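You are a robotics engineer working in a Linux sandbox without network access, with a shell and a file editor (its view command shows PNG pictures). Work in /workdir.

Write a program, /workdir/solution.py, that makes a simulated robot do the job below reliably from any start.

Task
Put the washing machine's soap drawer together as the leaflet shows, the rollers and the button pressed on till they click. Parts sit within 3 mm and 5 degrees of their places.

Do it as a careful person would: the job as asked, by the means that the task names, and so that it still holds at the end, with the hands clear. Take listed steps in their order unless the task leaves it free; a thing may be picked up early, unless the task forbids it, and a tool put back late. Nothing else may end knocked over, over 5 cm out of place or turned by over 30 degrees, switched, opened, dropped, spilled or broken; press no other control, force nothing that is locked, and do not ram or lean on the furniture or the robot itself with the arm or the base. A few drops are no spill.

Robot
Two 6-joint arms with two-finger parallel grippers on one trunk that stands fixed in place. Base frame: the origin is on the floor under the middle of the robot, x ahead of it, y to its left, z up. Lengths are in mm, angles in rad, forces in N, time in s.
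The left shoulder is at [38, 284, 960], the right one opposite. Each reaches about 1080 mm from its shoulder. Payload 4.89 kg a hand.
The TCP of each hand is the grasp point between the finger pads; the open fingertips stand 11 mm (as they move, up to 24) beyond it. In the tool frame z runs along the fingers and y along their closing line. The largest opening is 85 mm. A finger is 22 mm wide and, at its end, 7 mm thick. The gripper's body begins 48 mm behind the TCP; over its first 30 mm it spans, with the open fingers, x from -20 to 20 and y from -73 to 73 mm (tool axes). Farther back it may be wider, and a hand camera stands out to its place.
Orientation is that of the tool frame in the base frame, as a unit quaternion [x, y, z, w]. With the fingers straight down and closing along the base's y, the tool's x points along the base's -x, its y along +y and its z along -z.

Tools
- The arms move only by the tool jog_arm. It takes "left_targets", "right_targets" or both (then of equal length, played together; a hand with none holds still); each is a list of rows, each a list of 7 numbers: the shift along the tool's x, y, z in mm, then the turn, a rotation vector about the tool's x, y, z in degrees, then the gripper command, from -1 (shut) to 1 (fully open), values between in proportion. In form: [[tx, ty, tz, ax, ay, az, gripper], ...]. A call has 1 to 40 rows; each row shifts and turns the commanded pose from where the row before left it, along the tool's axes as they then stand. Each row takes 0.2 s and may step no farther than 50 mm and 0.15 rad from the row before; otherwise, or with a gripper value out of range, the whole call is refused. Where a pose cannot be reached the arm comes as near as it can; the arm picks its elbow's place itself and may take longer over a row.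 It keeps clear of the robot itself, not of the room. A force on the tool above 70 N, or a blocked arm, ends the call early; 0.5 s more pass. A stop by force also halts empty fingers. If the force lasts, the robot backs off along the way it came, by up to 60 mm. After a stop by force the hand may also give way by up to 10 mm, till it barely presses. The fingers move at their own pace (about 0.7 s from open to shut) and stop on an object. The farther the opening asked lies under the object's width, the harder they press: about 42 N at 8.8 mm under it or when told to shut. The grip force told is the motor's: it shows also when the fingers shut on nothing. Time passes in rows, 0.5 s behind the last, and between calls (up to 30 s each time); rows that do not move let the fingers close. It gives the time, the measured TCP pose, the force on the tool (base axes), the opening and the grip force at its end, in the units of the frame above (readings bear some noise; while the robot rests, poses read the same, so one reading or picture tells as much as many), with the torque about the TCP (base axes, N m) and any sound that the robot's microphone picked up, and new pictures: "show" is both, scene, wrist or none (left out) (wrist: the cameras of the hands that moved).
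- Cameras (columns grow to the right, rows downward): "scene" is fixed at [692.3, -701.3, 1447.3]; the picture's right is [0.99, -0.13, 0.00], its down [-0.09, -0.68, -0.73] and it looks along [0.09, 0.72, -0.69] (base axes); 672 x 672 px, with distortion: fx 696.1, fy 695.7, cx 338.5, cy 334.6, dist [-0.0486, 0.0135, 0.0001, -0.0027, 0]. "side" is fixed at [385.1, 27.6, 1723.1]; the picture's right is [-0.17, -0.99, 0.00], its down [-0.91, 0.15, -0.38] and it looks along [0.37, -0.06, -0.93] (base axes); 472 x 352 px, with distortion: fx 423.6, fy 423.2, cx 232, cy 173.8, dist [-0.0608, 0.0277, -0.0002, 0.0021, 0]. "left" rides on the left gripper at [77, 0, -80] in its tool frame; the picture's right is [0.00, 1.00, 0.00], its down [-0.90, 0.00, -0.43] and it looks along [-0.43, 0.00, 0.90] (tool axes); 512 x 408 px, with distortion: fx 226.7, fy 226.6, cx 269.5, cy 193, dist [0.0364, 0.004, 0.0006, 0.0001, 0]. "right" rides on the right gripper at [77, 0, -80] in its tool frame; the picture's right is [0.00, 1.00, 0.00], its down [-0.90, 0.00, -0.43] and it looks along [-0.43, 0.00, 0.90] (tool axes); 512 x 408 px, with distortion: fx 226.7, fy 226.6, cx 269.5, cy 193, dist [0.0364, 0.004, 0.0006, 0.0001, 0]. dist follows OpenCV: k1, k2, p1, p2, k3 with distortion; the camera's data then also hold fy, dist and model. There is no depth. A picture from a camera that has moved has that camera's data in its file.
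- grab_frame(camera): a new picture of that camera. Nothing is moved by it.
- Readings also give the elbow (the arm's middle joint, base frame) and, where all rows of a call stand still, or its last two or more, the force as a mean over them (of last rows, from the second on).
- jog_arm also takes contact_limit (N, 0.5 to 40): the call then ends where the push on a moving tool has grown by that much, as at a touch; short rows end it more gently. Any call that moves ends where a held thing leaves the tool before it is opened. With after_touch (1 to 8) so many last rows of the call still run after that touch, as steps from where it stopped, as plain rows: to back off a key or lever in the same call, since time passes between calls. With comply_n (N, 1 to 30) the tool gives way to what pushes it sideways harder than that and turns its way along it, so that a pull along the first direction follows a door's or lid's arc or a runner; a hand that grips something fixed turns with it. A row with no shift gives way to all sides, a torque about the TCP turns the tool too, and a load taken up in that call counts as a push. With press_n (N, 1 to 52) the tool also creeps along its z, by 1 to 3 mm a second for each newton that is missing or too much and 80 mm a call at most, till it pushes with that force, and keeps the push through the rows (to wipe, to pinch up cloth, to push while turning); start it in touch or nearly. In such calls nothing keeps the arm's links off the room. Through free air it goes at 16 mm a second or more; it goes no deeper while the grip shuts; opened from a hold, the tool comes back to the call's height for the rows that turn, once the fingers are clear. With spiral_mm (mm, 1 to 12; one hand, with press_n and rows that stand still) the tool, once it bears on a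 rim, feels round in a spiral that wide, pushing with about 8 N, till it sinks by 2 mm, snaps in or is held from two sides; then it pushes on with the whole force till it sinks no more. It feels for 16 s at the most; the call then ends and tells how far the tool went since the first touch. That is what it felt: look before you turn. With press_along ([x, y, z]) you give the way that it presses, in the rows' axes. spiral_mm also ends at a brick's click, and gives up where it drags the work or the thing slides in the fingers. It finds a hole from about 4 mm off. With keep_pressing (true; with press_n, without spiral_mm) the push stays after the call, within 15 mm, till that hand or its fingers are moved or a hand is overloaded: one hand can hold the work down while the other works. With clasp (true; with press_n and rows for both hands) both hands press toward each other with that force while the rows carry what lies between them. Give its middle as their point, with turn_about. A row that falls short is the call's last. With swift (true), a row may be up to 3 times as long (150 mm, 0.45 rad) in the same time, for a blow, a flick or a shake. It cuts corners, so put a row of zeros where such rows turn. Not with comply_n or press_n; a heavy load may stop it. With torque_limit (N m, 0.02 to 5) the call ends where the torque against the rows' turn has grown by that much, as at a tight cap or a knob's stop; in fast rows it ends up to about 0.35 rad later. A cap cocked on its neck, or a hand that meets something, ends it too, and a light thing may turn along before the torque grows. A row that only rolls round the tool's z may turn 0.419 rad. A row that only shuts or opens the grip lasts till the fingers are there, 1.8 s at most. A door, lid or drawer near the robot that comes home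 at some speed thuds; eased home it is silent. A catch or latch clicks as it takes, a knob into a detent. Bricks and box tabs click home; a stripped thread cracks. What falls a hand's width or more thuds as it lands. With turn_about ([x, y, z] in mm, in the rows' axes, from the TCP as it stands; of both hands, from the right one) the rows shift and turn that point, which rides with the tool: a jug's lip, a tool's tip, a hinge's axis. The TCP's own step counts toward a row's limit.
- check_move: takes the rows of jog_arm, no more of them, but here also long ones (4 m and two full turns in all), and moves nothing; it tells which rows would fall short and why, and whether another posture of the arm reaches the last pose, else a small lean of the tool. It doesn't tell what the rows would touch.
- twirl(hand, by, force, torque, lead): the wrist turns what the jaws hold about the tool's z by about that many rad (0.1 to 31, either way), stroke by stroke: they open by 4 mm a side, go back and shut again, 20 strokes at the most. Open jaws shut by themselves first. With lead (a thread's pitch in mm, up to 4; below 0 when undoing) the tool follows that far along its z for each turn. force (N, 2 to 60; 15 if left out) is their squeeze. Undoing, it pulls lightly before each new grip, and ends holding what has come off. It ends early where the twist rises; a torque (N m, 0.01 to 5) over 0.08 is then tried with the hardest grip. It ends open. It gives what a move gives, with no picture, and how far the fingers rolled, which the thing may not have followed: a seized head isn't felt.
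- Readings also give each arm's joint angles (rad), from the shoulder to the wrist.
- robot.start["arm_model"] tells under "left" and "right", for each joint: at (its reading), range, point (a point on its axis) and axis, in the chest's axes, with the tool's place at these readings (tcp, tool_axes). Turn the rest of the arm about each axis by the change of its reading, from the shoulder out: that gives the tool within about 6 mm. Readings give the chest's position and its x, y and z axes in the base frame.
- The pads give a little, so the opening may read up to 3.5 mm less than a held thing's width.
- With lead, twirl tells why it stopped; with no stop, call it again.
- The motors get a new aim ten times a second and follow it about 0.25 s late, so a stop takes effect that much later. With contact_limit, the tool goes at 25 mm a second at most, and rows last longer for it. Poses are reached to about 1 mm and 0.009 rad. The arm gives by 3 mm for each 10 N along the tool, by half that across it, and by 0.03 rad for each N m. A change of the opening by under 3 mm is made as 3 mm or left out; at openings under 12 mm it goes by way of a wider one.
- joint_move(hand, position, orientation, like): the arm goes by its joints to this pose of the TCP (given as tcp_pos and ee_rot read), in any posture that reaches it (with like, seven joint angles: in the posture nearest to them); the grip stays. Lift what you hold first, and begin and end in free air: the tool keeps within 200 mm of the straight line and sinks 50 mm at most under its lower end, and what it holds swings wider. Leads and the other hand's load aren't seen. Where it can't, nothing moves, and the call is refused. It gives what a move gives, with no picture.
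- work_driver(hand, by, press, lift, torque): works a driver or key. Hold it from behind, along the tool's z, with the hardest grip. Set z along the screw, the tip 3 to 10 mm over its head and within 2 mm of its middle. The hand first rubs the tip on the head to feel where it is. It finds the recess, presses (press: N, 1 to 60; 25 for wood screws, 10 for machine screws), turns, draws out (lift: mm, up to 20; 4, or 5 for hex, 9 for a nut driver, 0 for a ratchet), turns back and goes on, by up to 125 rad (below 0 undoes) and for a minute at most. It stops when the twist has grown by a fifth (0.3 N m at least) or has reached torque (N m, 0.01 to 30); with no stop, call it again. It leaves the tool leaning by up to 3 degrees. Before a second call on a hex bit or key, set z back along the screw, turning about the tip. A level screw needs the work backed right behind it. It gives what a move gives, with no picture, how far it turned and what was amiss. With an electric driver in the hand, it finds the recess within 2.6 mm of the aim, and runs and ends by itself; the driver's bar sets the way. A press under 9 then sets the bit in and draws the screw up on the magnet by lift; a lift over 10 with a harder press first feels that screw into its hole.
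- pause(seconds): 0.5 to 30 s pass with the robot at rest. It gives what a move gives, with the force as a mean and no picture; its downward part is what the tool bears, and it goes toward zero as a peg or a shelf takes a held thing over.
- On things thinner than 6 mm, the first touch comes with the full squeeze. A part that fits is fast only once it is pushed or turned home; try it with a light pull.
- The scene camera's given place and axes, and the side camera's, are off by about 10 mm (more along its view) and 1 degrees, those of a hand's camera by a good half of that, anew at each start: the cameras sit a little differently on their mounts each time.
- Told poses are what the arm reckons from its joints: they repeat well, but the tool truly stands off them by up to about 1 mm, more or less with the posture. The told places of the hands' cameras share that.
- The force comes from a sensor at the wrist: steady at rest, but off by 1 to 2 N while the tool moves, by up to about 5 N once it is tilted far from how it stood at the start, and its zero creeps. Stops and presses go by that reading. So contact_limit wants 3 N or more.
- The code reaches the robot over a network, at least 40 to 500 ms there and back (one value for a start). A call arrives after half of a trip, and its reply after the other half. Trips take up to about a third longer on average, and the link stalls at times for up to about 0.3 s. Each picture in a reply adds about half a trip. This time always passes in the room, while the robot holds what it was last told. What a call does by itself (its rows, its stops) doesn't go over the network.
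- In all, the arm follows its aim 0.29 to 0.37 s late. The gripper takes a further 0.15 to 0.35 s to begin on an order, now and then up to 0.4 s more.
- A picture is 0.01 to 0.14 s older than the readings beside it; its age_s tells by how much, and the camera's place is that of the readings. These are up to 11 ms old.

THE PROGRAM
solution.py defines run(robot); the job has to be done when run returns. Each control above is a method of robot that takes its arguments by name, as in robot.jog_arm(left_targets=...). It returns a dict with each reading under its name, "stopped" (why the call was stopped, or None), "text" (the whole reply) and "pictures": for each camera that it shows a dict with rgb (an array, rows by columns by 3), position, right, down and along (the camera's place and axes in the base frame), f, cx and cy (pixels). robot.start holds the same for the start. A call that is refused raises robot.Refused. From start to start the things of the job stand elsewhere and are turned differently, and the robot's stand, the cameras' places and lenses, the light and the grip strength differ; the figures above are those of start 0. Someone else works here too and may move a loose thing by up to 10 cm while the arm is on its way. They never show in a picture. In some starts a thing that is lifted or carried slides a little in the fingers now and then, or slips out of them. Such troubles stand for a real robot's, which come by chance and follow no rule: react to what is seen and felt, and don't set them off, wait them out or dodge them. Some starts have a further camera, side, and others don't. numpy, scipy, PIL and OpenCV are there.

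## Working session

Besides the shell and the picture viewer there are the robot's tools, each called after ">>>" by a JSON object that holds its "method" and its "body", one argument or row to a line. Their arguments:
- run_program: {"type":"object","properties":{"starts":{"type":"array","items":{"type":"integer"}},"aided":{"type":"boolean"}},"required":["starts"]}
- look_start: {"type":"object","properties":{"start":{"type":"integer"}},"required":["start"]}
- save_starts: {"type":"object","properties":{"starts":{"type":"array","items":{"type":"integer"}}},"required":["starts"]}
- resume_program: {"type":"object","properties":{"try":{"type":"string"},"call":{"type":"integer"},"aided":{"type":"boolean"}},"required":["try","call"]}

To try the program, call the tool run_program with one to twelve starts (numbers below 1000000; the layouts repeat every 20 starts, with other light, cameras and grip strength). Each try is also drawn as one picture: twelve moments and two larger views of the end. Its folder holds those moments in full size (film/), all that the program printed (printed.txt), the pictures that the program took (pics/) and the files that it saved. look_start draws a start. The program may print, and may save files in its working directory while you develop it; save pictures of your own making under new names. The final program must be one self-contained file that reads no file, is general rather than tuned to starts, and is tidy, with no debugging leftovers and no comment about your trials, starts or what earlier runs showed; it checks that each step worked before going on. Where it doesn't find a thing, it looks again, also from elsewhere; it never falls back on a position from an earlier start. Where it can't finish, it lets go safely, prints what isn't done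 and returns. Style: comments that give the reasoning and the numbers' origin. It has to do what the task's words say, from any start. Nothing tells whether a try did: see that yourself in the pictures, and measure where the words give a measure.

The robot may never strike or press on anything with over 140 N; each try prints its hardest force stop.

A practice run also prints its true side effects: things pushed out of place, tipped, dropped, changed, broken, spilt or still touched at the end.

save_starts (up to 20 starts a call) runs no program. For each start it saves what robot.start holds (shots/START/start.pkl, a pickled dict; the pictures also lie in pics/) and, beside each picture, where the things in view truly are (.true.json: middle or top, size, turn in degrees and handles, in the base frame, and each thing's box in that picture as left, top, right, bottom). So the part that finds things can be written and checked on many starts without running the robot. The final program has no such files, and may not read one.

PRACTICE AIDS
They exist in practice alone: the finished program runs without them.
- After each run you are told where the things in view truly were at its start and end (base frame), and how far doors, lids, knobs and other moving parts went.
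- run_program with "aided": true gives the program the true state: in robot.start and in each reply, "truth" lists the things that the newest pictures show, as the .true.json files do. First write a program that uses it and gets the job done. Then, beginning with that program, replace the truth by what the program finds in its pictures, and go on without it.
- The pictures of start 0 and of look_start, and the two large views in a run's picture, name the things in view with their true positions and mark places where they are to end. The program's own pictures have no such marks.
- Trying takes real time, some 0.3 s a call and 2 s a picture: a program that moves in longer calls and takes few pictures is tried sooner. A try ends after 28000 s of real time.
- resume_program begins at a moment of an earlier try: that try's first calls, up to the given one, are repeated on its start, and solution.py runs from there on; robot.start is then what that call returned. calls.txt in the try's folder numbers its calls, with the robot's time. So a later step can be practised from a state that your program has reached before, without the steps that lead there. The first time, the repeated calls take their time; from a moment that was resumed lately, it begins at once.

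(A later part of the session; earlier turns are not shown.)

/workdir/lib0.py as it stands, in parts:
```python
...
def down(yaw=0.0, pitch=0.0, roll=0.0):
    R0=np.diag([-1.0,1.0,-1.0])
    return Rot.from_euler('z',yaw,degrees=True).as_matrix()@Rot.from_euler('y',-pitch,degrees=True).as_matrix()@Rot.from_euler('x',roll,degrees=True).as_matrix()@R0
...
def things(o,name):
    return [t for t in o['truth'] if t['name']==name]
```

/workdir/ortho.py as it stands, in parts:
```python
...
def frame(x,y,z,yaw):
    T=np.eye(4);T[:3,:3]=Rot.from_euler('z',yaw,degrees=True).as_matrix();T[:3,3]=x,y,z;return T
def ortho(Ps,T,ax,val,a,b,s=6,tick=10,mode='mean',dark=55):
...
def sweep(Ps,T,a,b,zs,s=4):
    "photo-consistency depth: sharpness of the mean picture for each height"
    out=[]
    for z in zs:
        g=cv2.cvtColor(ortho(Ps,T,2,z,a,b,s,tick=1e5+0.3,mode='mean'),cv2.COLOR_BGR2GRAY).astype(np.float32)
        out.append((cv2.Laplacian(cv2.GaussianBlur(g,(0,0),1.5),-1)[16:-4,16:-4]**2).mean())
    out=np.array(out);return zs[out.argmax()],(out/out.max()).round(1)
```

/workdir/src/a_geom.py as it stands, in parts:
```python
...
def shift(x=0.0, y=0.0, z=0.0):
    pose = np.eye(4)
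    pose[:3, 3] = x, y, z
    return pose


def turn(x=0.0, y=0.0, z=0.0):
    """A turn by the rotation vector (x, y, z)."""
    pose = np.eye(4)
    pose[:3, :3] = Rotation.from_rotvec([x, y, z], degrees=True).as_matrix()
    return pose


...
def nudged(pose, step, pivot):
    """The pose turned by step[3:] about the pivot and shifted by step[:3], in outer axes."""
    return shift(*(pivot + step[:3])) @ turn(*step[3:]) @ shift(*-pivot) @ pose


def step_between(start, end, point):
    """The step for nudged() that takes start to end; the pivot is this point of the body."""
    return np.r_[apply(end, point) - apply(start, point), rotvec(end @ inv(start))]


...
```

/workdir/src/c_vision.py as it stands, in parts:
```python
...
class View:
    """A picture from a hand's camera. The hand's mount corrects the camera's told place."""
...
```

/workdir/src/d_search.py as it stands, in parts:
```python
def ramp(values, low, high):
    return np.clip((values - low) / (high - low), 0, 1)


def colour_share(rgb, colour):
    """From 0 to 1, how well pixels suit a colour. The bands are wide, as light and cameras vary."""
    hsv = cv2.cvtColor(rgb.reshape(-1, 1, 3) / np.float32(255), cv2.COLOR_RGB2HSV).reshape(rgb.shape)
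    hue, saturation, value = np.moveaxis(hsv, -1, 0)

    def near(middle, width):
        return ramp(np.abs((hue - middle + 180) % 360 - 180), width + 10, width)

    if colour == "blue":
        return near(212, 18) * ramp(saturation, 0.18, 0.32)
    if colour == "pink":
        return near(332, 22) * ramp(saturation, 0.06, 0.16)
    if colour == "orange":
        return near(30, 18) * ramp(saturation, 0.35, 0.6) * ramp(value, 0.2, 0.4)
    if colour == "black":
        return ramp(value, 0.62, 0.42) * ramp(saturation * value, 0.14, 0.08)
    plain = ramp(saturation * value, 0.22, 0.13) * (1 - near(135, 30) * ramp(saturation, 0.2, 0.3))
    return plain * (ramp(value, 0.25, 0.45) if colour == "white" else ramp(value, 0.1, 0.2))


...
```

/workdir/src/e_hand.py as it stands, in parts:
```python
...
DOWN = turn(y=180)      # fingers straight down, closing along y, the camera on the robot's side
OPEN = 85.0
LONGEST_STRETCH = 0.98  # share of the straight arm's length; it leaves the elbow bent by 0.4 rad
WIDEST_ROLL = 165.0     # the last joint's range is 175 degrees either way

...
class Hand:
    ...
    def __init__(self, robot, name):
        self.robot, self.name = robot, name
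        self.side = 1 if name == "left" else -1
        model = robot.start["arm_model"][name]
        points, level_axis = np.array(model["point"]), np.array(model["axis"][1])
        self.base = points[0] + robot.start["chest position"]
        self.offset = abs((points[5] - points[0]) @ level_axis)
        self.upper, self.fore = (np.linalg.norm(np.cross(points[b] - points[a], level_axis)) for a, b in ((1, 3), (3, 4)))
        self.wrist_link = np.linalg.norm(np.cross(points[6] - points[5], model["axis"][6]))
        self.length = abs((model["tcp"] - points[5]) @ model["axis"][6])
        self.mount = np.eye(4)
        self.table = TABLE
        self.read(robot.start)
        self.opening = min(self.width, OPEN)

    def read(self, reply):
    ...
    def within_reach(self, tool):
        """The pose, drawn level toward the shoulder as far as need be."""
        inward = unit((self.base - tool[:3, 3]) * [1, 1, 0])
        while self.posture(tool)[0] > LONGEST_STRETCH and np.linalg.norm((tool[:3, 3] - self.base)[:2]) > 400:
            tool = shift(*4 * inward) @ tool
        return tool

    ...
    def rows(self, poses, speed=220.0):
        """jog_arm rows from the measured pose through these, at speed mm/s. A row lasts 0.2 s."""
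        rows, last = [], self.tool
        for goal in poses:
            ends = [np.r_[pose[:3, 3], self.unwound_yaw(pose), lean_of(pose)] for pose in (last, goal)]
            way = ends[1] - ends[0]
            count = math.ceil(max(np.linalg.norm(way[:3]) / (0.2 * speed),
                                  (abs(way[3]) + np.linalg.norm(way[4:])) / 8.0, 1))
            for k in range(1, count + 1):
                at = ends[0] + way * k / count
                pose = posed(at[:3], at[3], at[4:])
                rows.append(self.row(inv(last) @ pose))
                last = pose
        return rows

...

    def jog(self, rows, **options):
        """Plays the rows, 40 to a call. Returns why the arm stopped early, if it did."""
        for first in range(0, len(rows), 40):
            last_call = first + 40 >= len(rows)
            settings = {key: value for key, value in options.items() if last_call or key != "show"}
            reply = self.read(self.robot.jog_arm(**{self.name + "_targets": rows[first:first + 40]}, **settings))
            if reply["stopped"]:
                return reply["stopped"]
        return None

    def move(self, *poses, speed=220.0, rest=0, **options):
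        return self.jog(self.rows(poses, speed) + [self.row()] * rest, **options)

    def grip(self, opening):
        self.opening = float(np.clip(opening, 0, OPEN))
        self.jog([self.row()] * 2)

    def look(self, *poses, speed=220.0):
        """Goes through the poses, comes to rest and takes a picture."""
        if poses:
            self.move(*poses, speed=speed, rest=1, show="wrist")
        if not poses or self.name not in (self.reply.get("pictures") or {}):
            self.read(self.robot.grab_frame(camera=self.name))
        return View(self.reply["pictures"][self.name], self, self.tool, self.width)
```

```bash
cd /workdir; cat $(ls -d runs/* | tail -1)/printed.txt | cut -c1-220
```

```text
[ 60.  420.1 960. ] 134.01432 424.9673852034037 391.97878970544747 99.96963434065815 242.10272999999998 0.6857586358477229 2.183781873967156 [ 105.94  418.35 1382.47] [106.0, 410.8, 1383.0] [0.037, 0.108, 0.0, 1.632, 1.7
[  60.  -419.9  960. ] 134.00915999999998 425.0190644226907 392.0059119875705 99.9171874439248 242.04069999999996 0.6605252425862123 -1.9101994253666823 [ 113.86 -418.1  1381.59] [113.1, -411.0, 1382.0] [0.035, 0.127, 0.
go [ 0.    0.8   0.   -0.13  0.09  0.04] (np.float64(0.8947053581230651), 39.03003088079995) [0.33, 0.874, 0.0, 0.93, 1.803, 1.569, 0.679] [ 368.55  313.68 1232.16] [365.8, 307.0, 1233.0]
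 zero [-0.3   0.2   0.2  -0.25  0.07  0.04]
 zero [-0.3   0.2   0.2  -0.25  0.07  0.04]
 fix [-0.3   0.2   0.2   0.21  0.15  0.04]
 fix [ 0.6   0.2   0.2  -0.03 -0.47  0.04]
 fix [-0.2   0.   -0.8  -0.25  0.07  0.04]
 fix [ 0.   -0.7   0.4   0.3   0.29  0.04]
 down [ 0.4  -0.5  -0.2   0.21  0.15  0.04] [-0.3  0.   0. ]
 down [ 0.3  -0.4   0.5   0.21  0.15  0.04] [-0.1  0.6  0.4]
 down [ 0.4  -0.6   0.7   0.21  0.15  0.04] [-0.2  0.6 -0.1]
 down [ 0.2  -0.2   0.1   0.21  0.15  0.04] [-0.2  0.9 -0.2]
 small [ 0.58 -0.1   0.3   0.21  0.15  0.04]
 small [-0.14 -0.49  0.4   0.21  0.15  0.04]
 small [ 0.15 -0.39  0.4   0.21  0.15  0.04]
 small back [-0.14 -0.49  0.4   0.21  0.15  0.04]
 small back [ 0.78 -0.3   0.4   0.21  0.15  0.04]
 small back [ 0.5  -0.4   0.4   0.21  0.15  0.04]
go [-0.5  -0.4  -0.6   0.13 -0.16 -0.29] (np.float64(0.9246925137119579), -50.556319233292285) [0.36, 1.014, 0.0, 0.791, 2.136, 1.693, -0.887] [ 398.26  293.03 1183.68] [394.9, 285.9, 1185.1]
 zero [-0.6  -0.4  -0.5   0.11 -0.16 -0.14]
 zero [-0.6  -0.3  -0.5   0.11 -0.16 -0.14]
 fix [ 0.2  -0.1   0.6  -0.04  0.22 -0.16]
 fix [-0.1  -0.1  -0.1   0.11 -0.24  0.38]
 fix [ 0.   -0.1  -0.1  -0.02  0.23 -0.26]
 fix [-0.1  -0.1   0.   -0.02  0.23 -0.26]
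 down [ 0.2   0.1  -0.1  -0.02  0.23 -0.26] [ 0.  -0.2  1.2]
 down [ 0.3  -0.1   0.5  -0.02  0.23 -0.26] [-0.2 -0.3  1. ]
 down [ 1.    0.1   0.   -0.02  0.23 -0.26] [-0.2  0.6  0.8]
 down [ 0.9   0.    0.2  -0.02  0.23 -0.26] [0.  0.  1.1]
 small [ 0.9  -0.18  0.34 -0.02  0.23 -0.26]
 small [ 0.99 -0.46  0.37 -0.02  0.23 -0.26]
 small [ 0.79 -0.15  0.31 -0.02  0.23 -0.26]
 small back [ 0.69  0.14  0.27 -0.02  0.23 -0.26]
 small back [ 0.7  -0.38  0.44 -0.02  0.23 -0.26]
 small back [ 0.6  -0.1   0.4  -0.02  0.23 -0.26]
go [-0.5  -0.4  -1.4   0.06 -0.41  0.2 ] (np.float64(0.7247927164063989), 137.55752121935723) [0.133, 0.534, 0.0, 1.531, 2.072, 1.574, 2.407] [ 275.06  391.57 1325.42] [274.1, 383.9, 1326.1]
 zero [-0.4  -0.4  -1.2   0.06 -0.41  0.2 ]
 zero [-0.4  -0.4  -1.2   0.06 -0.41  0.2 ]
 fix [ 0.   -0.4   0.1  -0.1   0.05  0.2 ]
 fix [ 0.8   0.1  -0.1  -0.1   0.05 -0.31]
 fix [-0.5   0.5   0.   -0.1   0.05  0.2 ]
 fix [-0.3  -0.4  -0.1  -0.1   0.05  0.2 ]
 down [-0.2  -0.4   0.1  -0.1   0.05  0.2 ] [ 0.1  0.4 -0.1]
 down [-0.3  -0.4   0.1  -0.1   0.05  0.2 ] [-0.1  0.3  0. ]
 down [-0.1  -0.6  -0.6  -0.1   0.05  0.2 ] [0.  0.3 0.7]
 down [-0.4   0.2   0.3  -0.1   0.05  0.2 ] [0.1 0.6 0.5]
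 small [-0.09 -0.67 -0.5  -0.1   0.05  0.1 ]
 small [-0.39 -0.34 -0.5  -0.1   0.05  0.2 ]
 small [-0.58 -0.11 -0.5  -0.1   0.05  0.2 ]
 small back [-0.39 -0.34 -0.5  -0.1   0.05  0.2 ]
 small back [-0.19 -0.57 -0.5  -0.1   0.05  0.2 ]
 small back [ 0.   -0.8  -0.5  -0.1   0.05  0.2 ]
['stopped', 'text', 'taken', 'pictures']
```

```bash
cd /workdir; python3 - <<'E'
s=open('src/e_hand.py').read()
s=s.replace('''        self.opening = min(self.width, OPEN)
''','''        self.aim = self.tool  # the commanded pose, from which each call's rows count
        self.opening = min(self.width, OPEN)
''')
s=s.replace('''from the measured pose through these, at speed mm/s. A row lasts 0.2 s."""
        rows, last = [], self.tool''','''through these poses at speed mm/s. A row lasts 0.2 s."""
        rows, last = [], self.aim''')
i=s.index('    def jog(')
s=s[:i]+'''    def jog(self, rows, **options):
        """Plays the rows, 40 to a call. Returns why the arm stopped early, if it did."""
        for first in range(0, len(rows), 40):
            batch, last_call = rows[first:first + 40], first + 40 >= len(rows)
            settings = {key: value for key, value in options.items() if last_call or key != "show"}
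            reply = self.read(self.robot.jog_arm(**{self.name + "_targets": batch}, **settings))
            for row in batch:
                self.aim = self.aim @ shift(*row[:3]) @ turn(*row[3:6])
            astray = np.linalg.norm(self.tool[:3, 3] - self.aim[:3, 3]) > 8
            if reply["stopped"] or astray or "press_n" in options:
                self.aim = self.tool
            if reply["stopped"]:
                return reply["stopped"]
        return None

    def move(self, *poses, speed=220.0, rest=0, **options):
        return self.jog(self.rows(poses, speed) + [self.row()] * rest, **options)

    def grip(self, opening):
        self.opening = float(np.clip(opening, 0, OPEN))
        self.jog([self.row()] * 2)

    def look(self, *poses, speed=220.0):
        """Goes through the poses, comes to rest and takes a picture."""
        self.move(*poses, speed=speed, rest=1, show="wrist")
        pictures = self.reply.get("pictures") or {}
        if self.name not in pictures:
            pictures = self.robot.grab_frame(camera=self.name)["pictures"]
        # The joints' play scatters the tool round the commanded pose, so a running mean tells where that is.
        self.aim = nudged(self.aim, 0.35 * step_between(self.aim, self.tool, np.zeros(3)), self.aim[:3, 3])
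        return View(pictures[self.name], self, self.tool, self.width)

    def viewing(self, point, tool, height, slant=10.0):
        """A pose turned like tool, with the TCP at that height, whose camera sees the point.

        slant is the line of sight's angle from the fingers; from about 28 degrees on they hide things.
        """
        sight = tool[:3, :3] @ [-math.sin(math.radians(slant)), 0, math.cos(math.radians(slant))]
        offset = tool[:3, :3] @ CAMERA
        pose = tool.copy()
        pose[:3, 3] = point + sight * (height + offset[2] - point[2]) / sight[2] - offset
        return self.within_reach(pose)

    def route(self, goal, height):
        """The way to the goal: straight up to the height, across, and straight down."""
        up, over = (shift(z=max(height - pose[2, 3], 0)) @ pose for pose in (self.aim, goal))
        way = [self.within_reach(up)] * bool(up[2, 3] > self.aim[2, 3] + 3)
        return way + [self.within_reach(over)] * bool(over[2, 3] > goal[2, 3] + 3) + [goal]

'''
s=s.replace('''OPEN = 85.0
''','''OPEN = 85.0
CAMERA = np.array([77.0, 0.0, -80.0])  # in the tool frame
''')
open('src/e_hand.py','w').write(s)

s=open('src/d_search.py').read()
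s=s.replace('''    if colour == "black":''','''    if colour == "green":
        return near(135, 30) * ramp(saturation, 0.1, 0.22)
    if colour == "black":''')
open('src/d_search.py','w').write(s)
E
python3 -W ignore -c "
from ortho import *
P=pickle.load(open('P12.pkl','rb'))
T=frame(737,259,740,4);S=[P[i] for i in (14,24,25,27,28,30,31,0,10,19,22)]
print(sweep(S,T,(-60,60),(-85,-110),np.arange(0,20,1.)))
a=ortho(S,T,2,12,(-135,-75),(-60,-110),8,5)
T=frame(753,-234,740,8);S=[P[i] for i in (42,43,44,45,50,51,52,53,61,62,63,64)]
print(sweep(S,T,(-90,30),(120,95),np.arange(0,20,1.)))
b=ortho(S,T,2,12,(-125,-65),(120,70),8,5)
cv2.imwrite('v/a.png',np.hstack([a,b]))
"
```

```text
(np.float64(12.0), array([0.4, 0.4, 0.4, 0.4, 0.4, 0.4, 0.4, 0.3, 0.2, 0.6, 1. , 0.9, 1. , 0.4, 0.4, 0.4, 0.4, 0.4, 0.4, 0.4], dtype=float32))
(np.float64(11.0), array([0.4, 0.4, 0.4, 0.3, 0.3, 0.2, 0.3, 0.3, 0.4, 0.6, 0.8, 1. , 1. , 0.8, 0.6, 0.5, 0.4, 0.4, 0.4, 0.4], dtype=float32))
```

View /workdir/v/a.png

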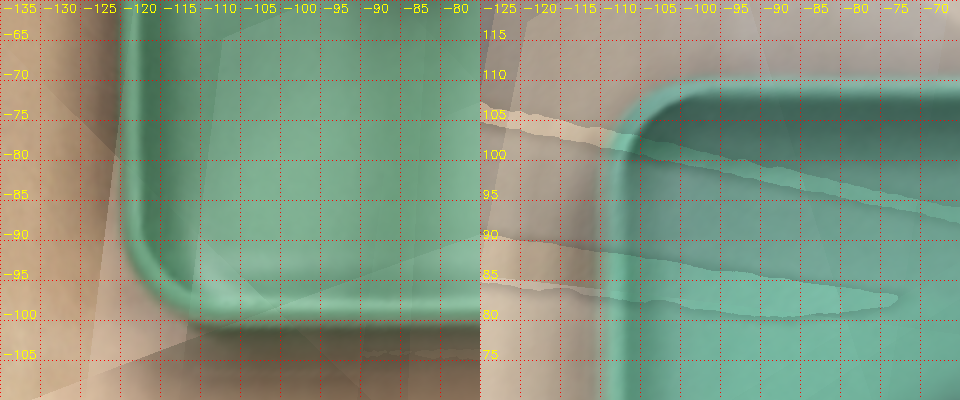

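```bash
cd /workdir && ls && wc -l src/*.py && cat src/a_geom.py src/b_parts.py
```

```text
P12.pkl
ba.py
body.py
dev.py
dims.py
exp1.py
lib0.py
mk.sh
mont.py
ortho.py
pics
runs
shots
solution.py
src
start0
t1.py
t2.py
t3.py
tr.py
v
  171 src/a_geom.py
   35 src/b_parts.py
  153 src/c_vision.py
  134 src/d_search.py
  151 src/e_hand.py
  644 total
import itertools
import math

import cv2
import numpy as np
from scipy.optimize import least_squares
from scipy.spatial import ConvexHull
from scipy.spatial.transform import Rotation

# ---------------------------------------------------------------------------
# Poses are 4 x 4 matrices; lengths are in mm and angles in degrees.
# ---------------------------------------------------------------------------

UP = np.array([0.0, 0.0, 1.0])


def shift(x=0.0, y=0.0, z=0.0):
    pose = np.eye(4)
    pose[:3, 3] = x, y, z
    return pose


def turn(x=0.0, y=0.0, z=0.0):
    """A turn by the rotation vector (x, y, z)."""
    pose = np.eye(4)
    pose[:3, :3] = Rotation.from_rotvec([x, y, z], degrees=True).as_matrix()
    return pose


def inv(pose):
    return np.linalg.inv(pose)


def apply(pose, points):
    return np.asarray(points, float) @ pose[:3, :3].T + pose[:3, 3]


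def rotvec(matrix):
    return Rotation.from_matrix(matrix[:3, :3]).as_rotvec(degrees=True)


def yaw_of(pose):
    return math.degrees(math.atan2(pose[1, 0] - pose[0, 1], pose[0, 0] + pose[1, 1]))


def tilt_of(pose):
    return math.degrees(math.acos(np.clip(pose[2, 2], -1, 1)))


def nudged(pose, step, pivot):
    """The pose turned by step[3:] about the pivot and shifted by step[:3], in outer axes."""
    return shift(*(pivot + step[:3])) @ turn(*step[3:]) @ shift(*-pivot) @ pose


def step_between(start, end, point):
    """The step for nudged() that takes start to end; the pivot is this point of the body."""
    return np.r_[apply(end, point) - apply(start, point), rotvec(end @ inv(start))]


def unit(vectors):
    vectors = np.asarray(vectors, float)
    return vectors / np.maximum(np.linalg.norm(vectors, axis=-1, keepdims=True), 1e-9)


# ---------------------------------------------------------------------------
# Shapes: unions of convex solids, with points sampled along their edges
# ---------------------------------------------------------------------------

def box(xs, ys, zs):
    return np.array(list(itertools.product(xs, ys, zs)), float)


def ring(radius, z, x=0.0, y=0.0, count=32):
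    angles = np.arange(count) * 2 * np.pi / count
    return np.c_[x + radius * np.cos(angles), y + radius * np.sin(angles), np.full(count, z)]


def lathe(*profile, x=0.0, y=0.0, count=32):
    """An upright round solid through these (radius, height) pairs."""
    return np.vstack([ring(radius, z, x, y, count) for radius, z in profile])


def rectangle(xs, ys, z):
    return np.array([[xs[0], ys[0], z], [xs[1], ys[0], z], [xs[1], ys[1], z], [xs[0], ys[1], z]], float)


def mirrored(*solids, axis=1):
    """The solids together with their mirror images."""
    return list(solids) + [solid * np.where(np.arange(3) == axis, -1, 1) for solid in solids]


def along(start, end, spacing):
    count = max(1, round(np.linalg.norm(end - start) / spacing))
    return start + (np.arange(count)[:, None] + 0.5) / count * (end - start)


class Shape:
    """Convex solids, each given by its corners, and flat marks (holes, labels) as closed outlines."""

    def __init__(self, solids, marks=(), spacing=2.5):
        hulls = [ConvexHull(corners) for corners in solids]
        self.planes = [np.unique(hull.equations.round(5), axis=0) for hull in hulls]
        self.corners = np.vstack(solids)
        self.middle = (self.corners.min(0) + self.corners.max(0)) / 2
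        self.radius = np.linalg.norm(self.corners - self.middle, axis=1).max()
        edges, skin = [], []
        for hull in hulls:
            for facet, neighbours in enumerate(hull.neighbors):
                corners, normal = hull.points[hull.simplices[facet]], hull.equations[facet, :3]
                skin += self._cover(corners, normal, 2 * spacing)
                for opposite, other in enumerate(neighbours):
                    other_normal = hull.equations[other, :3]
                    if other > facet and normal @ other_normal < 0.9999:
                        start, end = np.delete(corners, opposite, 0)
                        edges += [(point, unit(end - start), normal, other_normal)
                                  for point in along(start, end, spacing)]
        # Where solids join there is no edge to see: a real one has air on three sides.
        edges = np.array(edges)
        point, first, second = edges[:, 0], edges[:, 2], edges[:, 3]
        out, across = unit(first + second), unit(first - second)
        for side in (out, out + 0.3 * across, out - 0.3 * across, across + 0.05 * out, -across + 0.05 * out):
            edges[self.depth(point + 0.3 * side) > -0.001] = np.nan
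        edges = list(edges[np.isfinite(edges).all((1, 2))])
        for outline, normal in marks:
            for start, end in zip(outline, np.roll(outline, -1, 0)):
                edges += [(point, unit(end - start), normal, normal) for point in along(start, end, spacing)]
        self.points, self.tangents, self.first, self.second = np.array(edges, float).transpose(1, 0, 2)
        bend = (self.first * self.second).sum(1)
        self.is_mark = bend > 0.9999
        self.is_smooth = (bend > 0.85) & ~self.is_mark  # facets of a round face show only in outline
        skin = np.array(skin)
        skin = skin[self.depth(skin[:, 0] + 0.3 * skin[:, 1]) < 0]
        self.skin, self.skin_normals = skin[:, 0], skin[:, 1]

    @staticmethod
    def _cover(corners, normal, spacing):
        """Points spread evenly over a triangle (by a low-discrepancy sequence), with its normal."""
        sides = corners[1:] - corners[0]
        count = max(1, round(np.linalg.norm(np.cross(*sides)) / 2 / spacing ** 2))
        shares = (0.33 + np.arange(count)[:, None] * [0.7549, 0.5698]) % 1
        shares = np.where(shares.sum(1, keepdims=True) > 1, 1 - shares, shares)
        return [(corners[0] + share @ sides, normal) for share in shares]

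    def depth(self, points):
        """How deep each point lies in the shape; below zero, about how far off it is."""
        return np.max([-(points @ planes[:, :3].T + planes[:, 3]).max(1) for planes in self.planes], 0)

    def hides(self, eye, points, grow=-0.15):
        """Which lines of sight pass through the shape, made fatter by grow."""
        hidden = np.zeros(len(points), bool)
        for planes in self.planes:
            at_eye = planes[:, :3] @ eye + planes[:, 3] - grow
            slope = (points - eye) @ planes[:, :3].T
            crossing = -at_eye / np.where(np.abs(slope) < 1e-9, 1e-9, slope)
            enters = np.where(slope <= -1e-9, crossing, 0).max(1)
            leaves = np.where(slope > -1e-9, crossing, 1).min(1)
            hidden |= np.maximum(enters, 0) < np.minimum(leaves, 1)
        return hidden

    def edges_seen(self, eye):
        """Indices of the edge points that show from this place in the shape's own frame."""
        sight = unit(eye - self.points)
        first, second = (sight * self.first).sum(1), (sight * self.second).sum(1)
        facing = np.where(self.is_smooth, first * second < 0, np.maximum(first, second) > 0.03)
        chosen = np.flatnonzero(facing & (np.abs((sight * self.tangents).sum(1)) < 0.97))
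        return chosen[~self.hides(eye, self.points[chosen])]

    def skin_seen(self, eye):
        chosen = np.flatnonzero((unit(eye - self.skin) * self.skin_normals).sum(1) > 0.2)
        return self.skin[chosen[~self.hides(eye, self.skin[chosen])]]


# ---------------------------------------------------------------------------
# The kit. Sizes were measured in close pictures from the hand cameras. Each frame has its
# origin in the middle of the foot; once assembled, all have x from the drawer's front to its
# rear, y to the left and z up.
# ---------------------------------------------------------------------------

TABLE = 740.0                               # rough height of the bench; each hand measures it anew
FLOOR = 4.0                                 # thickness of the shell's floor and of the trays
POCKETS = {"blue": -50.0, "pink": 36.0}     # x of the pockets with the coloured labels
PINS = ((93.0, 92.0), (93.0, -92.0))        # the rollers' pins
POST = (90.0, 0.0)                          # the button's pin

SHELL = Shape(
    [box((-112, -108), (-82, 82), (0, 50)), box((-108, 112), (-78, 78), (0, FLOOR)),
     box((109, 112), (-78, 78), (0, 40)), lathe((8, 0), (8, 36), x=POST[0]),
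     lathe((4, 36), (4, 44.5), x=POST[0], count=16)]
    + mirrored(box((-108, 112), (75, 78), (0, 40)), box((-108, 112), (22.8, 25.8), (0, 34)),
               box((82, 104), (78, 102), (17, 22)), lathe((4, 22), (4, 33.3), x=93, y=92, count=16))
    + [box((x + side * 28.8, x + side * 31.8), (-23, 23), (0, 26)) for x in POCKETS.values() for side in (-1, 1)],
    marks=[(rectangle((x - 22, x + 22), (-17, 17), FLOOR + 0.3), UP) for x in POCKETS.values()],
    spacing=4.0)
INSERT = Shape([box((-28, 28), (-22, 22), (0, 3)), lathe((4, 0), (4, 33), (3, 34), count=16)]
               + mirrored(box((-28, 28), (19, 22), (0, 44))) + mirrored(box((25, 28), (-22, 22), (0, 44)), axis=0))
TUBE = Shape([lathe((8, 0), (8, 59), (7, 60))], spacing=2.0)
COVER = Shape([box((-28, 28), (-22, 22), (7, 13)), box((-24.5, 24.5), (-18.5, 18.5), (0, 7))],
              marks=[(ring(9, 13, count=24), UP), (ring(4.5, 13, 17.5, count=12), UP),
                     (ring(4.5, 13, -17.5, count=12), UP)])
PLATE = Shape([box((-2, 2), (-24, 24), (0, 36)), box((-2, 2), (-11, 11), (0, 56))], spacing=2.0)
ROLLER = Shape([lathe((9, 0), (9, 13.5), (7.5, 15))], spacing=2.0)
BUTTON = Shape([lathe((11, 0), (11, 14.5), (9.5, 16))], spacing=2.0)
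PANEL = Shape([box((-10.5, 1.5), (-96, 96), (0, 68)), box((1.5, 6.5), (-88, 88), (50, 53))]
              + mirrored(box((1.5, 10.5), (83, 88), (0, 53)), box((6.5, 10.5), (77, 88), (0, 53))),
              spacing=4.0)
```

```bash
cd /workdir && cat src/c_vision.py src/d_search.py
```

```text
# ---------------------------------------------------------------------------
# Seeing
# ---------------------------------------------------------------------------

def tip_of(width):
    """How far the fingertips stand beyond the TCP: they swing on 57 mm links, 11 (open) to 24."""
    return 24 - 57 + math.sqrt(57 ** 2 - (width / 2 - 6.3) ** 2)


def hand_solids(width):
    """The gripper at this opening, in the tool frame: tapered pads, knuckles and body."""
    inner, tip = width / 2, tip_of(width)
    pad = np.vstack([box((-11, 11), (inner, inner + 7), (tip,)), box((-11, 11), (inner, inner + 15), (tip - 38,))])
    knuckle = np.vstack([box((-14, 14), (inner, inner + 22), (tip - 38,)),
                         box((-20, 20), (0.3 * inner + 4, 0.6 * inner + 48), (-62,))])
    return mirrored(pad, knuckle) + [box((-20, 20), (-0.3 * inner - 61, 0.3 * inner + 61), (-140, -55))]


HAND_SHAPES = {}


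def hand_shape(width):
    width = round(width)
    if width not in HAND_SHAPES:
        HAND_SHAPES[width] = Shape(hand_solids(width), spacing=3.0)
    return HAND_SHAPES[width]


class View:
    """A picture from a hand's camera. The hand's mount corrects the camera's told place."""

    def __init__(self, picture, hand, tool, width):
        self.rgb = picture["rgb"].astype(np.float32)
        self.focal = np.array([picture["f"], picture.get("fy", picture["f"])])
        self.centre = np.array([picture["cx"], picture["cy"]])
        self.dist = picture.get("dist", np.zeros(5))
        self.told = shift(*picture["position"])
        axes = np.c_[picture["right"], picture["down"], picture["along"]]
        self.told[:3, :3] = Rotation.from_matrix(axes).as_matrix()
        self.hand, self.tool, self.width = hand, tool, width

    @property
    def camera(self):
        return self.told @ self.hand.mount

    def project(self, points):
        local = apply(inv(self.camera), points)
        x, y = np.moveaxis(local[..., :2] / np.maximum(local[..., 2:], 1.0), -1, 0)
        k1, k2, p1, p2 = self.dist[:4]
        r2 = np.minimum(x * x + y * y, 9.0)
        scale = 1 + k1 * r2 + k2 * r2 * r2
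        return np.stack([x * scale + 2 * p1 * x * y + p2 * (r2 + 2 * x * x),
                         y * scale + 2 * p2 * x * y + p1 * (r2 + 2 * y * y)], -1) * self.focal + self.centre

    def sample(self, pixels, image=None):
        pixels = np.clip(pixels, -9, 9999).astype(np.float32)
        return cv2.remap(self.rgb if image is None else image, pixels[..., 0], pixels[..., 1],
                         cv2.INTER_LINEAR, borderMode=cv2.BORDER_REPLICATE)

    def shows(self, points, others=()):
        """Which points lie in the picture, behind neither the gripper nor one of the (shape, pose)."""
        pixels = self.project(points)
        seen = ((pixels > 4) & (pixels < np.array(self.rgb.shape[1::-1]) - 5)).all(1)
        eye = self.camera[:3, 3]
        for shape, pose, grow in [(hand_shape(self.width), self.tool, 1.5)] + [(*other, -0.15) for other in others]:
            into = inv(pose)
            seen[seen] = ~shape.hides(apply(into, eye), apply(into, points[seen]), grow)
        return seen


def measure_edges(shape, pose, view, reach, others=()):
    """Looks across each visible edge point, reach pixels either way, for the step in colour.

    Returns the points, the directions across them in the picture, how far off each step lies
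    and its height.
    """
    eye = apply(inv(pose), view.camera[:3, 3])
    chosen = shape.edges_seen(eye)
    chosen = chosen[view.shows(apply(pose, shape.points[chosen]), others)]
    if not len(chosen):
        return np.zeros((0, 3)), np.zeros((0, 2)), np.zeros(0), np.zeros(0)
    local, tangents = shape.points[chosen], shape.tangents[chosen]
    points = apply(pose, local)
    pixels = view.project(points)
    lengthwise = unit(view.project(apply(pose, local + 0.1 * tangents)) - pixels)
    across = lengthwise[:, ::-1] * [1, -1]

    # The light comes from above, so an upward face is brighter than the wall or gap beside it.
    # That tells apart the two sides of a thin wall, which lie only a few pixels from each other.
    first, second, up = shape.first[chosen], shape.second[chosen], pose[2, :3]
    swap = (second @ up > first @ up)[:, None]
    upper, lower = np.where(swap, second, first), np.where(swap, first, second)
    inward = upper * (upper * lower).sum(1, keepdims=True) - lower
    bright_side = np.sign(((view.project(apply(pose, local + 0.1 * inward)) - pixels) * across).sum(1))
    over_wall = (unit(eye - local) * lower).sum(1) > 0.1
    over_self = shape.hides(eye, local + 60 * unit(local - eye) - 0.6 * unit(inward))
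    bright_side *= (upper @ up > 0.9) & ~shape.is_mark[chosen] & ~shape.is_smooth[chosen] & (over_wall | over_self)

    offsets = np.arange(-reach - 1.5, reach + 1.6, 0.5)
    line = pixels[:, None] + offsets[:, None] * across[:, None]
    profile = sum(view.sample(line + k * lengthwise[:, None]) for k in (-1, 0, 1)) / 3
    slope = (profile[:, 4:] - profile[:, :-4] + 2 * (profile[:, 3:-1] - profile[:, 1:-3])) / 4
    offsets = offsets[2:-2]
    height = np.linalg.norm(slope, axis=2)
    height[slope.sum(2) * bright_side[:, None] < 0] = 0
    before, middle, after = height[:, :-2], height[:, 1:-1], height[:, 2:]
    merit = np.where((middle >= before) & (middle > after), np.sqrt(middle), 0) / (1 + (offsets[1:-1] / reach) ** 2)
    rows, best = np.arange(len(merit)), merit.argmax(1)
    before, middle, after = before[rows, best], middle[rows, best], after[rows, best]
    fraction = 0.5 * (after - before) / np.maximum(2 * middle - before - after, 1e-6)
    return points, across, offsets[1:-1][best] + 0.5 * np.clip(fraction, -1, 1), middle * (merit[rows, best] > 0)


class Fit:
    """A pose fitted to edges.

    sigma gives how far the pose may stray from the guess: in mm along, then in degrees about,
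    the given axes. quality is the share of the visible edge points that were found in place.
    """

    def __init__(self, shape, guess, views, sigma, reaches=(5, 3, 2), others=(), axes=np.eye(3), prior=None):
        spin = np.kron(np.eye(2), axes)
        stiffness = spin @ np.diag(1 / np.square(sigma)) @ spin.T
        prior = guess if prior is None else prior
        self.pose, self.quality, self.count = guess, 0.0, 0
        self.information = np.zeros((6, 6))
        for reach in np.repeat(reaches, 2):
            pivot = apply(self.pose, shape.middle)
            slopes, misses, heights = [], [], []
            for view in views:
                points, across, miss, height = measure_edges(shape, self.pose, view, reach, others)
                moves = np.stack([view.project(points + 0.1 * axis) - view.project(points) for axis in np.eye(3)], 1)
                per_mm = (moves * across[:, None]).sum(2) / 0.1
                slopes.append(np.c_[per_mm, np.radians(np.cross(points - pivot, per_mm))])
                misses.append(miss)
                heights.append(height)
            slopes, misses, heights = np.vstack(slopes), np.concatenate(misses), np.concatenate(heights)
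            if len(misses) < 10:
                self.quality, self.count = 0.0, 0
                return
            strayed = step_between(prior, self.pose, shape.middle)
            step = np.zeros(6)
            for _ in range(4):
                # Neighbouring points err alike, so each counts as if it were a pixel off.
                left = misses - slopes @ step
                weights = np.clip((heights - 2) / 12, 0, 1) / (1 + (left / (0.25 * reach)) ** 2)
                self.information = slopes.T @ (slopes * weights[:, None])
                step = np.linalg.solve(self.information + stiffness, slopes.T @ (weights * misses) - stiffness @ strayed)
            self.pose = nudged(self.pose, step, pivot)
            self.count = len(misses)
            self.quality = float(np.mean((np.abs(misses - slopes @ step) < 0.9) & (heights > 5)))


def ramp(values, low, high):
    return np.clip((values - low) / (high - low), 0, 1)


def colour_share(rgb, colour):
    """From 0 to 1, how well pixels suit a colour. The bands are wide, as light and cameras vary."""
    hsv = cv2.cvtColor(rgb.reshape(-1, 1, 3) / np.float32(255), cv2.COLOR_RGB2HSV).reshape(rgb.shape)
    hue, saturation, value = np.moveaxis(hsv, -1, 0)

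    def near(middle, width):
        return ramp(np.abs((hue - middle + 180) % 360 - 180), width + 10, width)

    if colour == "blue":
        return near(212, 18) * ramp(saturation, 0.18, 0.32)
    if colour == "pink":
        return near(332, 22) * ramp(saturation, 0.06, 0.16)
    if colour == "orange":
        return near(30, 18) * ramp(saturation, 0.35, 0.6) * ramp(value, 0.2, 0.4)
    if colour == "green":
        return near(135, 30) * ramp(saturation, 0.1, 0.22)
    if colour == "black":
        return ramp(value, 0.62, 0.42) * ramp(saturation * value, 0.14, 0.08)
    plain = ramp(saturation * value, 0.22, 0.13) * (1 - near(135, 30) * ramp(saturation, 0.2, 0.3))
    return plain * (ramp(value, 0.25, 0.45) if colour == "white" else ramp(value, 0.1, 0.2))


DIRECTIONS = 8


def evidence(views, colour, xs, ys, z):
    """The views laid onto the plane at height z: a map for each edge direction, and one of colour.

    Only what really lies at that height falls on the same spot from every viewpoint.
    """
    grid = np.stack(np.broadcast_arrays(xs[None, :], ys[:, None], z), -1)
    total = np.zeros((DIRECTIONS + 1, *grid.shape[:2]), np.float32)
    seen_by = np.full(grid.shape[:2], 0.2, np.float32)
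    for view in views:
        coarse = grid[::3, ::3]
        seen = view.shows(coarse.reshape(-1, 3)).reshape(coarse.shape[:2]).astype(np.float32)
        if not seen.any():
            continue
        seen = cv2.resize(seen, grid.shape[1::-1])
        flat = view.sample(view.project(grid), cv2.GaussianBlur(view.rgb, (0, 0), 0.6))
        dx, dy = cv2.Sobel(flat, -1, 1, 0) / 4, cv2.Sobel(flat, -1, 0, 1) / 4
        xx, yy, xy = (dx * dx).sum(2), (dy * dy).sum(2), (dx * dy).sum(2)
        strength = ramp(np.sqrt(xx + yy), 8, 45) / (xx + yy + 1e-6)
        for k in range(DIRECTIONS):
            double = 2 * np.pi * k / DIRECTIONS
            agreement = np.maximum((yy - xx) * math.cos(double) - 2 * xy * math.sin(double), 0)
            total[k] += seen * cv2.GaussianBlur(strength * agreement ** 2 / (xx + yy + 1e-6), (3, 3), 0.6)
        total[-1] += seen * colour_share(flat, colour)
        seen_by += seen
    return total / seen_by


def candidates(shape, colour, rest, yaws, views, area, count):
    """The best matches of the shape's outline from above, lying as in rest, within (x0, x1, y0, y1)."""
    cell = 1.5 if shape.radius < 60 else 2.5
    into = inv(rest)
    eye = apply(into, apply(rest, shape.middle) + 600 * UP)
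    chosen = shape.edges_seen(eye)
    chosen = chosen[np.abs(shape.tangents[chosen] @ rest[2, :3]) < 0.3]
    chosen = chosen[::max(1, len(chosen) // 90)]
    edges, tangents = apply(rest, shape.points[chosen]), shape.tangents[chosen] @ rest[:3, :3].T
    skin = apply(rest, shape.skin_seen(eye))
    skin = skin[::max(1, len(skin) // 20)]
    points = np.vstack([edges, skin])
    weights = np.r_[np.full(len(edges), 0.65 / len(edges)), np.full(len(skin), 0.35 / len(skin))]

    margin = int(np.hypot(*points[:, :2].T).max() / cell) + 2
    xs = np.arange(area[0] - margin * cell, area[1] + (margin + 1) * cell, cell)
    ys = np.arange(area[2] - margin * cell, area[3] + (margin + 1) * cell, cell)
    top = points[:, 2].max()
    levels, level = np.unique(top - 4 * np.round((top - points[:, 2]) / 4), return_inverse=True)
    maps = [evidence(views, colour, xs, ys, z) for z in levels]
    rows, columns = len(ys) - 2 * margin, len(xs) - 2 * margin
    best, best_yaw = np.zeros((rows, columns), np.float32), np.zeros((rows, columns))
    for yaw in yaws:
        cells = np.round(apply(turn(z=yaw), points)[:, :2] / cell).astype(int) + margin
        angles = np.arctan2(tangents[:, 1], tangents[:, 0]) + math.radians(yaw)
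        channels = np.r_[np.round(angles / np.pi * DIRECTIONS).astype(int) % DIRECTIONS, np.full(len(skin), -1)]
        score = np.zeros_like(best)
        for (column, row), k, channel, weight in zip(cells, level, channels, weights):
            score += np.float32(weight) * maps[k][channel, row:row + rows, column:column + columns]
        best_yaw[score > best] = yaw
        best = np.maximum(best, score)
    found = []
    for _ in range(count):
        row, column = np.unravel_index(best.argmax(), best.shape)
        if best[row, column] < 0.25:
            break
        found.append(shift(xs[column + margin], ys[row + margin]) @ turn(z=best_yaw[row, column]) @ rest)
        cv2.circle(best, (int(column), int(row)), int(12 / cell), 0, -1)
    return found


def colour_match(shape, colour, pose, views, others=()):
    """How well the shape's visible faces have the colour."""
    shares = []
    for view in views:
        points = apply(pose, shape.skin_seen(apply(inv(pose), view.camera[:3, 3])))
        points = points[view.shows(points, others)]
        if len(points):
            shares.append(colour_share(view.sample(view.project(points)[None]), colour)[0])
    return float(np.concatenate(shares).mean()) if shares else 0.0


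def calibrate(hand, sightings):
    """Sets the hand's camera mount from (view, shell pose in that camera's frame) pairs.

    The shell stands still and level, so the right mount is the one under which all sightings
    agree. Returns the shell's pose and by how much (mm) each sighting is left in disagreement.
    """
    view, local = sightings[-1]
    rough = view.camera @ local

    def unpack(x):
        return shift(*x[:3]) @ turn(*x[3:6]), shift(*x[6:9]) @ turn(z=x[9])

    def disagreements(x):
        mount, shell = unpack(x)
        return np.array([step_between(shell, view.told @ mount @ local, SHELL.middle) for view, local in sightings])

    def residuals(x):
        # A sighting is good to about 0.3 mm and 0.1 degrees; a mount is off by some mm and under a degree.
        return np.r_[(disagreements(x) / [0.3, 0.3, 0.3, 0.1, 0.1, 0.05]).ravel(), x[:6] / [6, 6, 10, 0.7, 0.7, 0.7]]

    start = np.r_[hand.mount[:3, 3], rotvec(hand.mount), rough[:3, 3], yaw_of(rough)]
    solution = least_squares(residuals, start, loss="soft_l1").x
    hand.mount, shell = unpack(solution)
    return shell, np.linalg.norm(disagreements(solution)[:, :3], axis=1)
```

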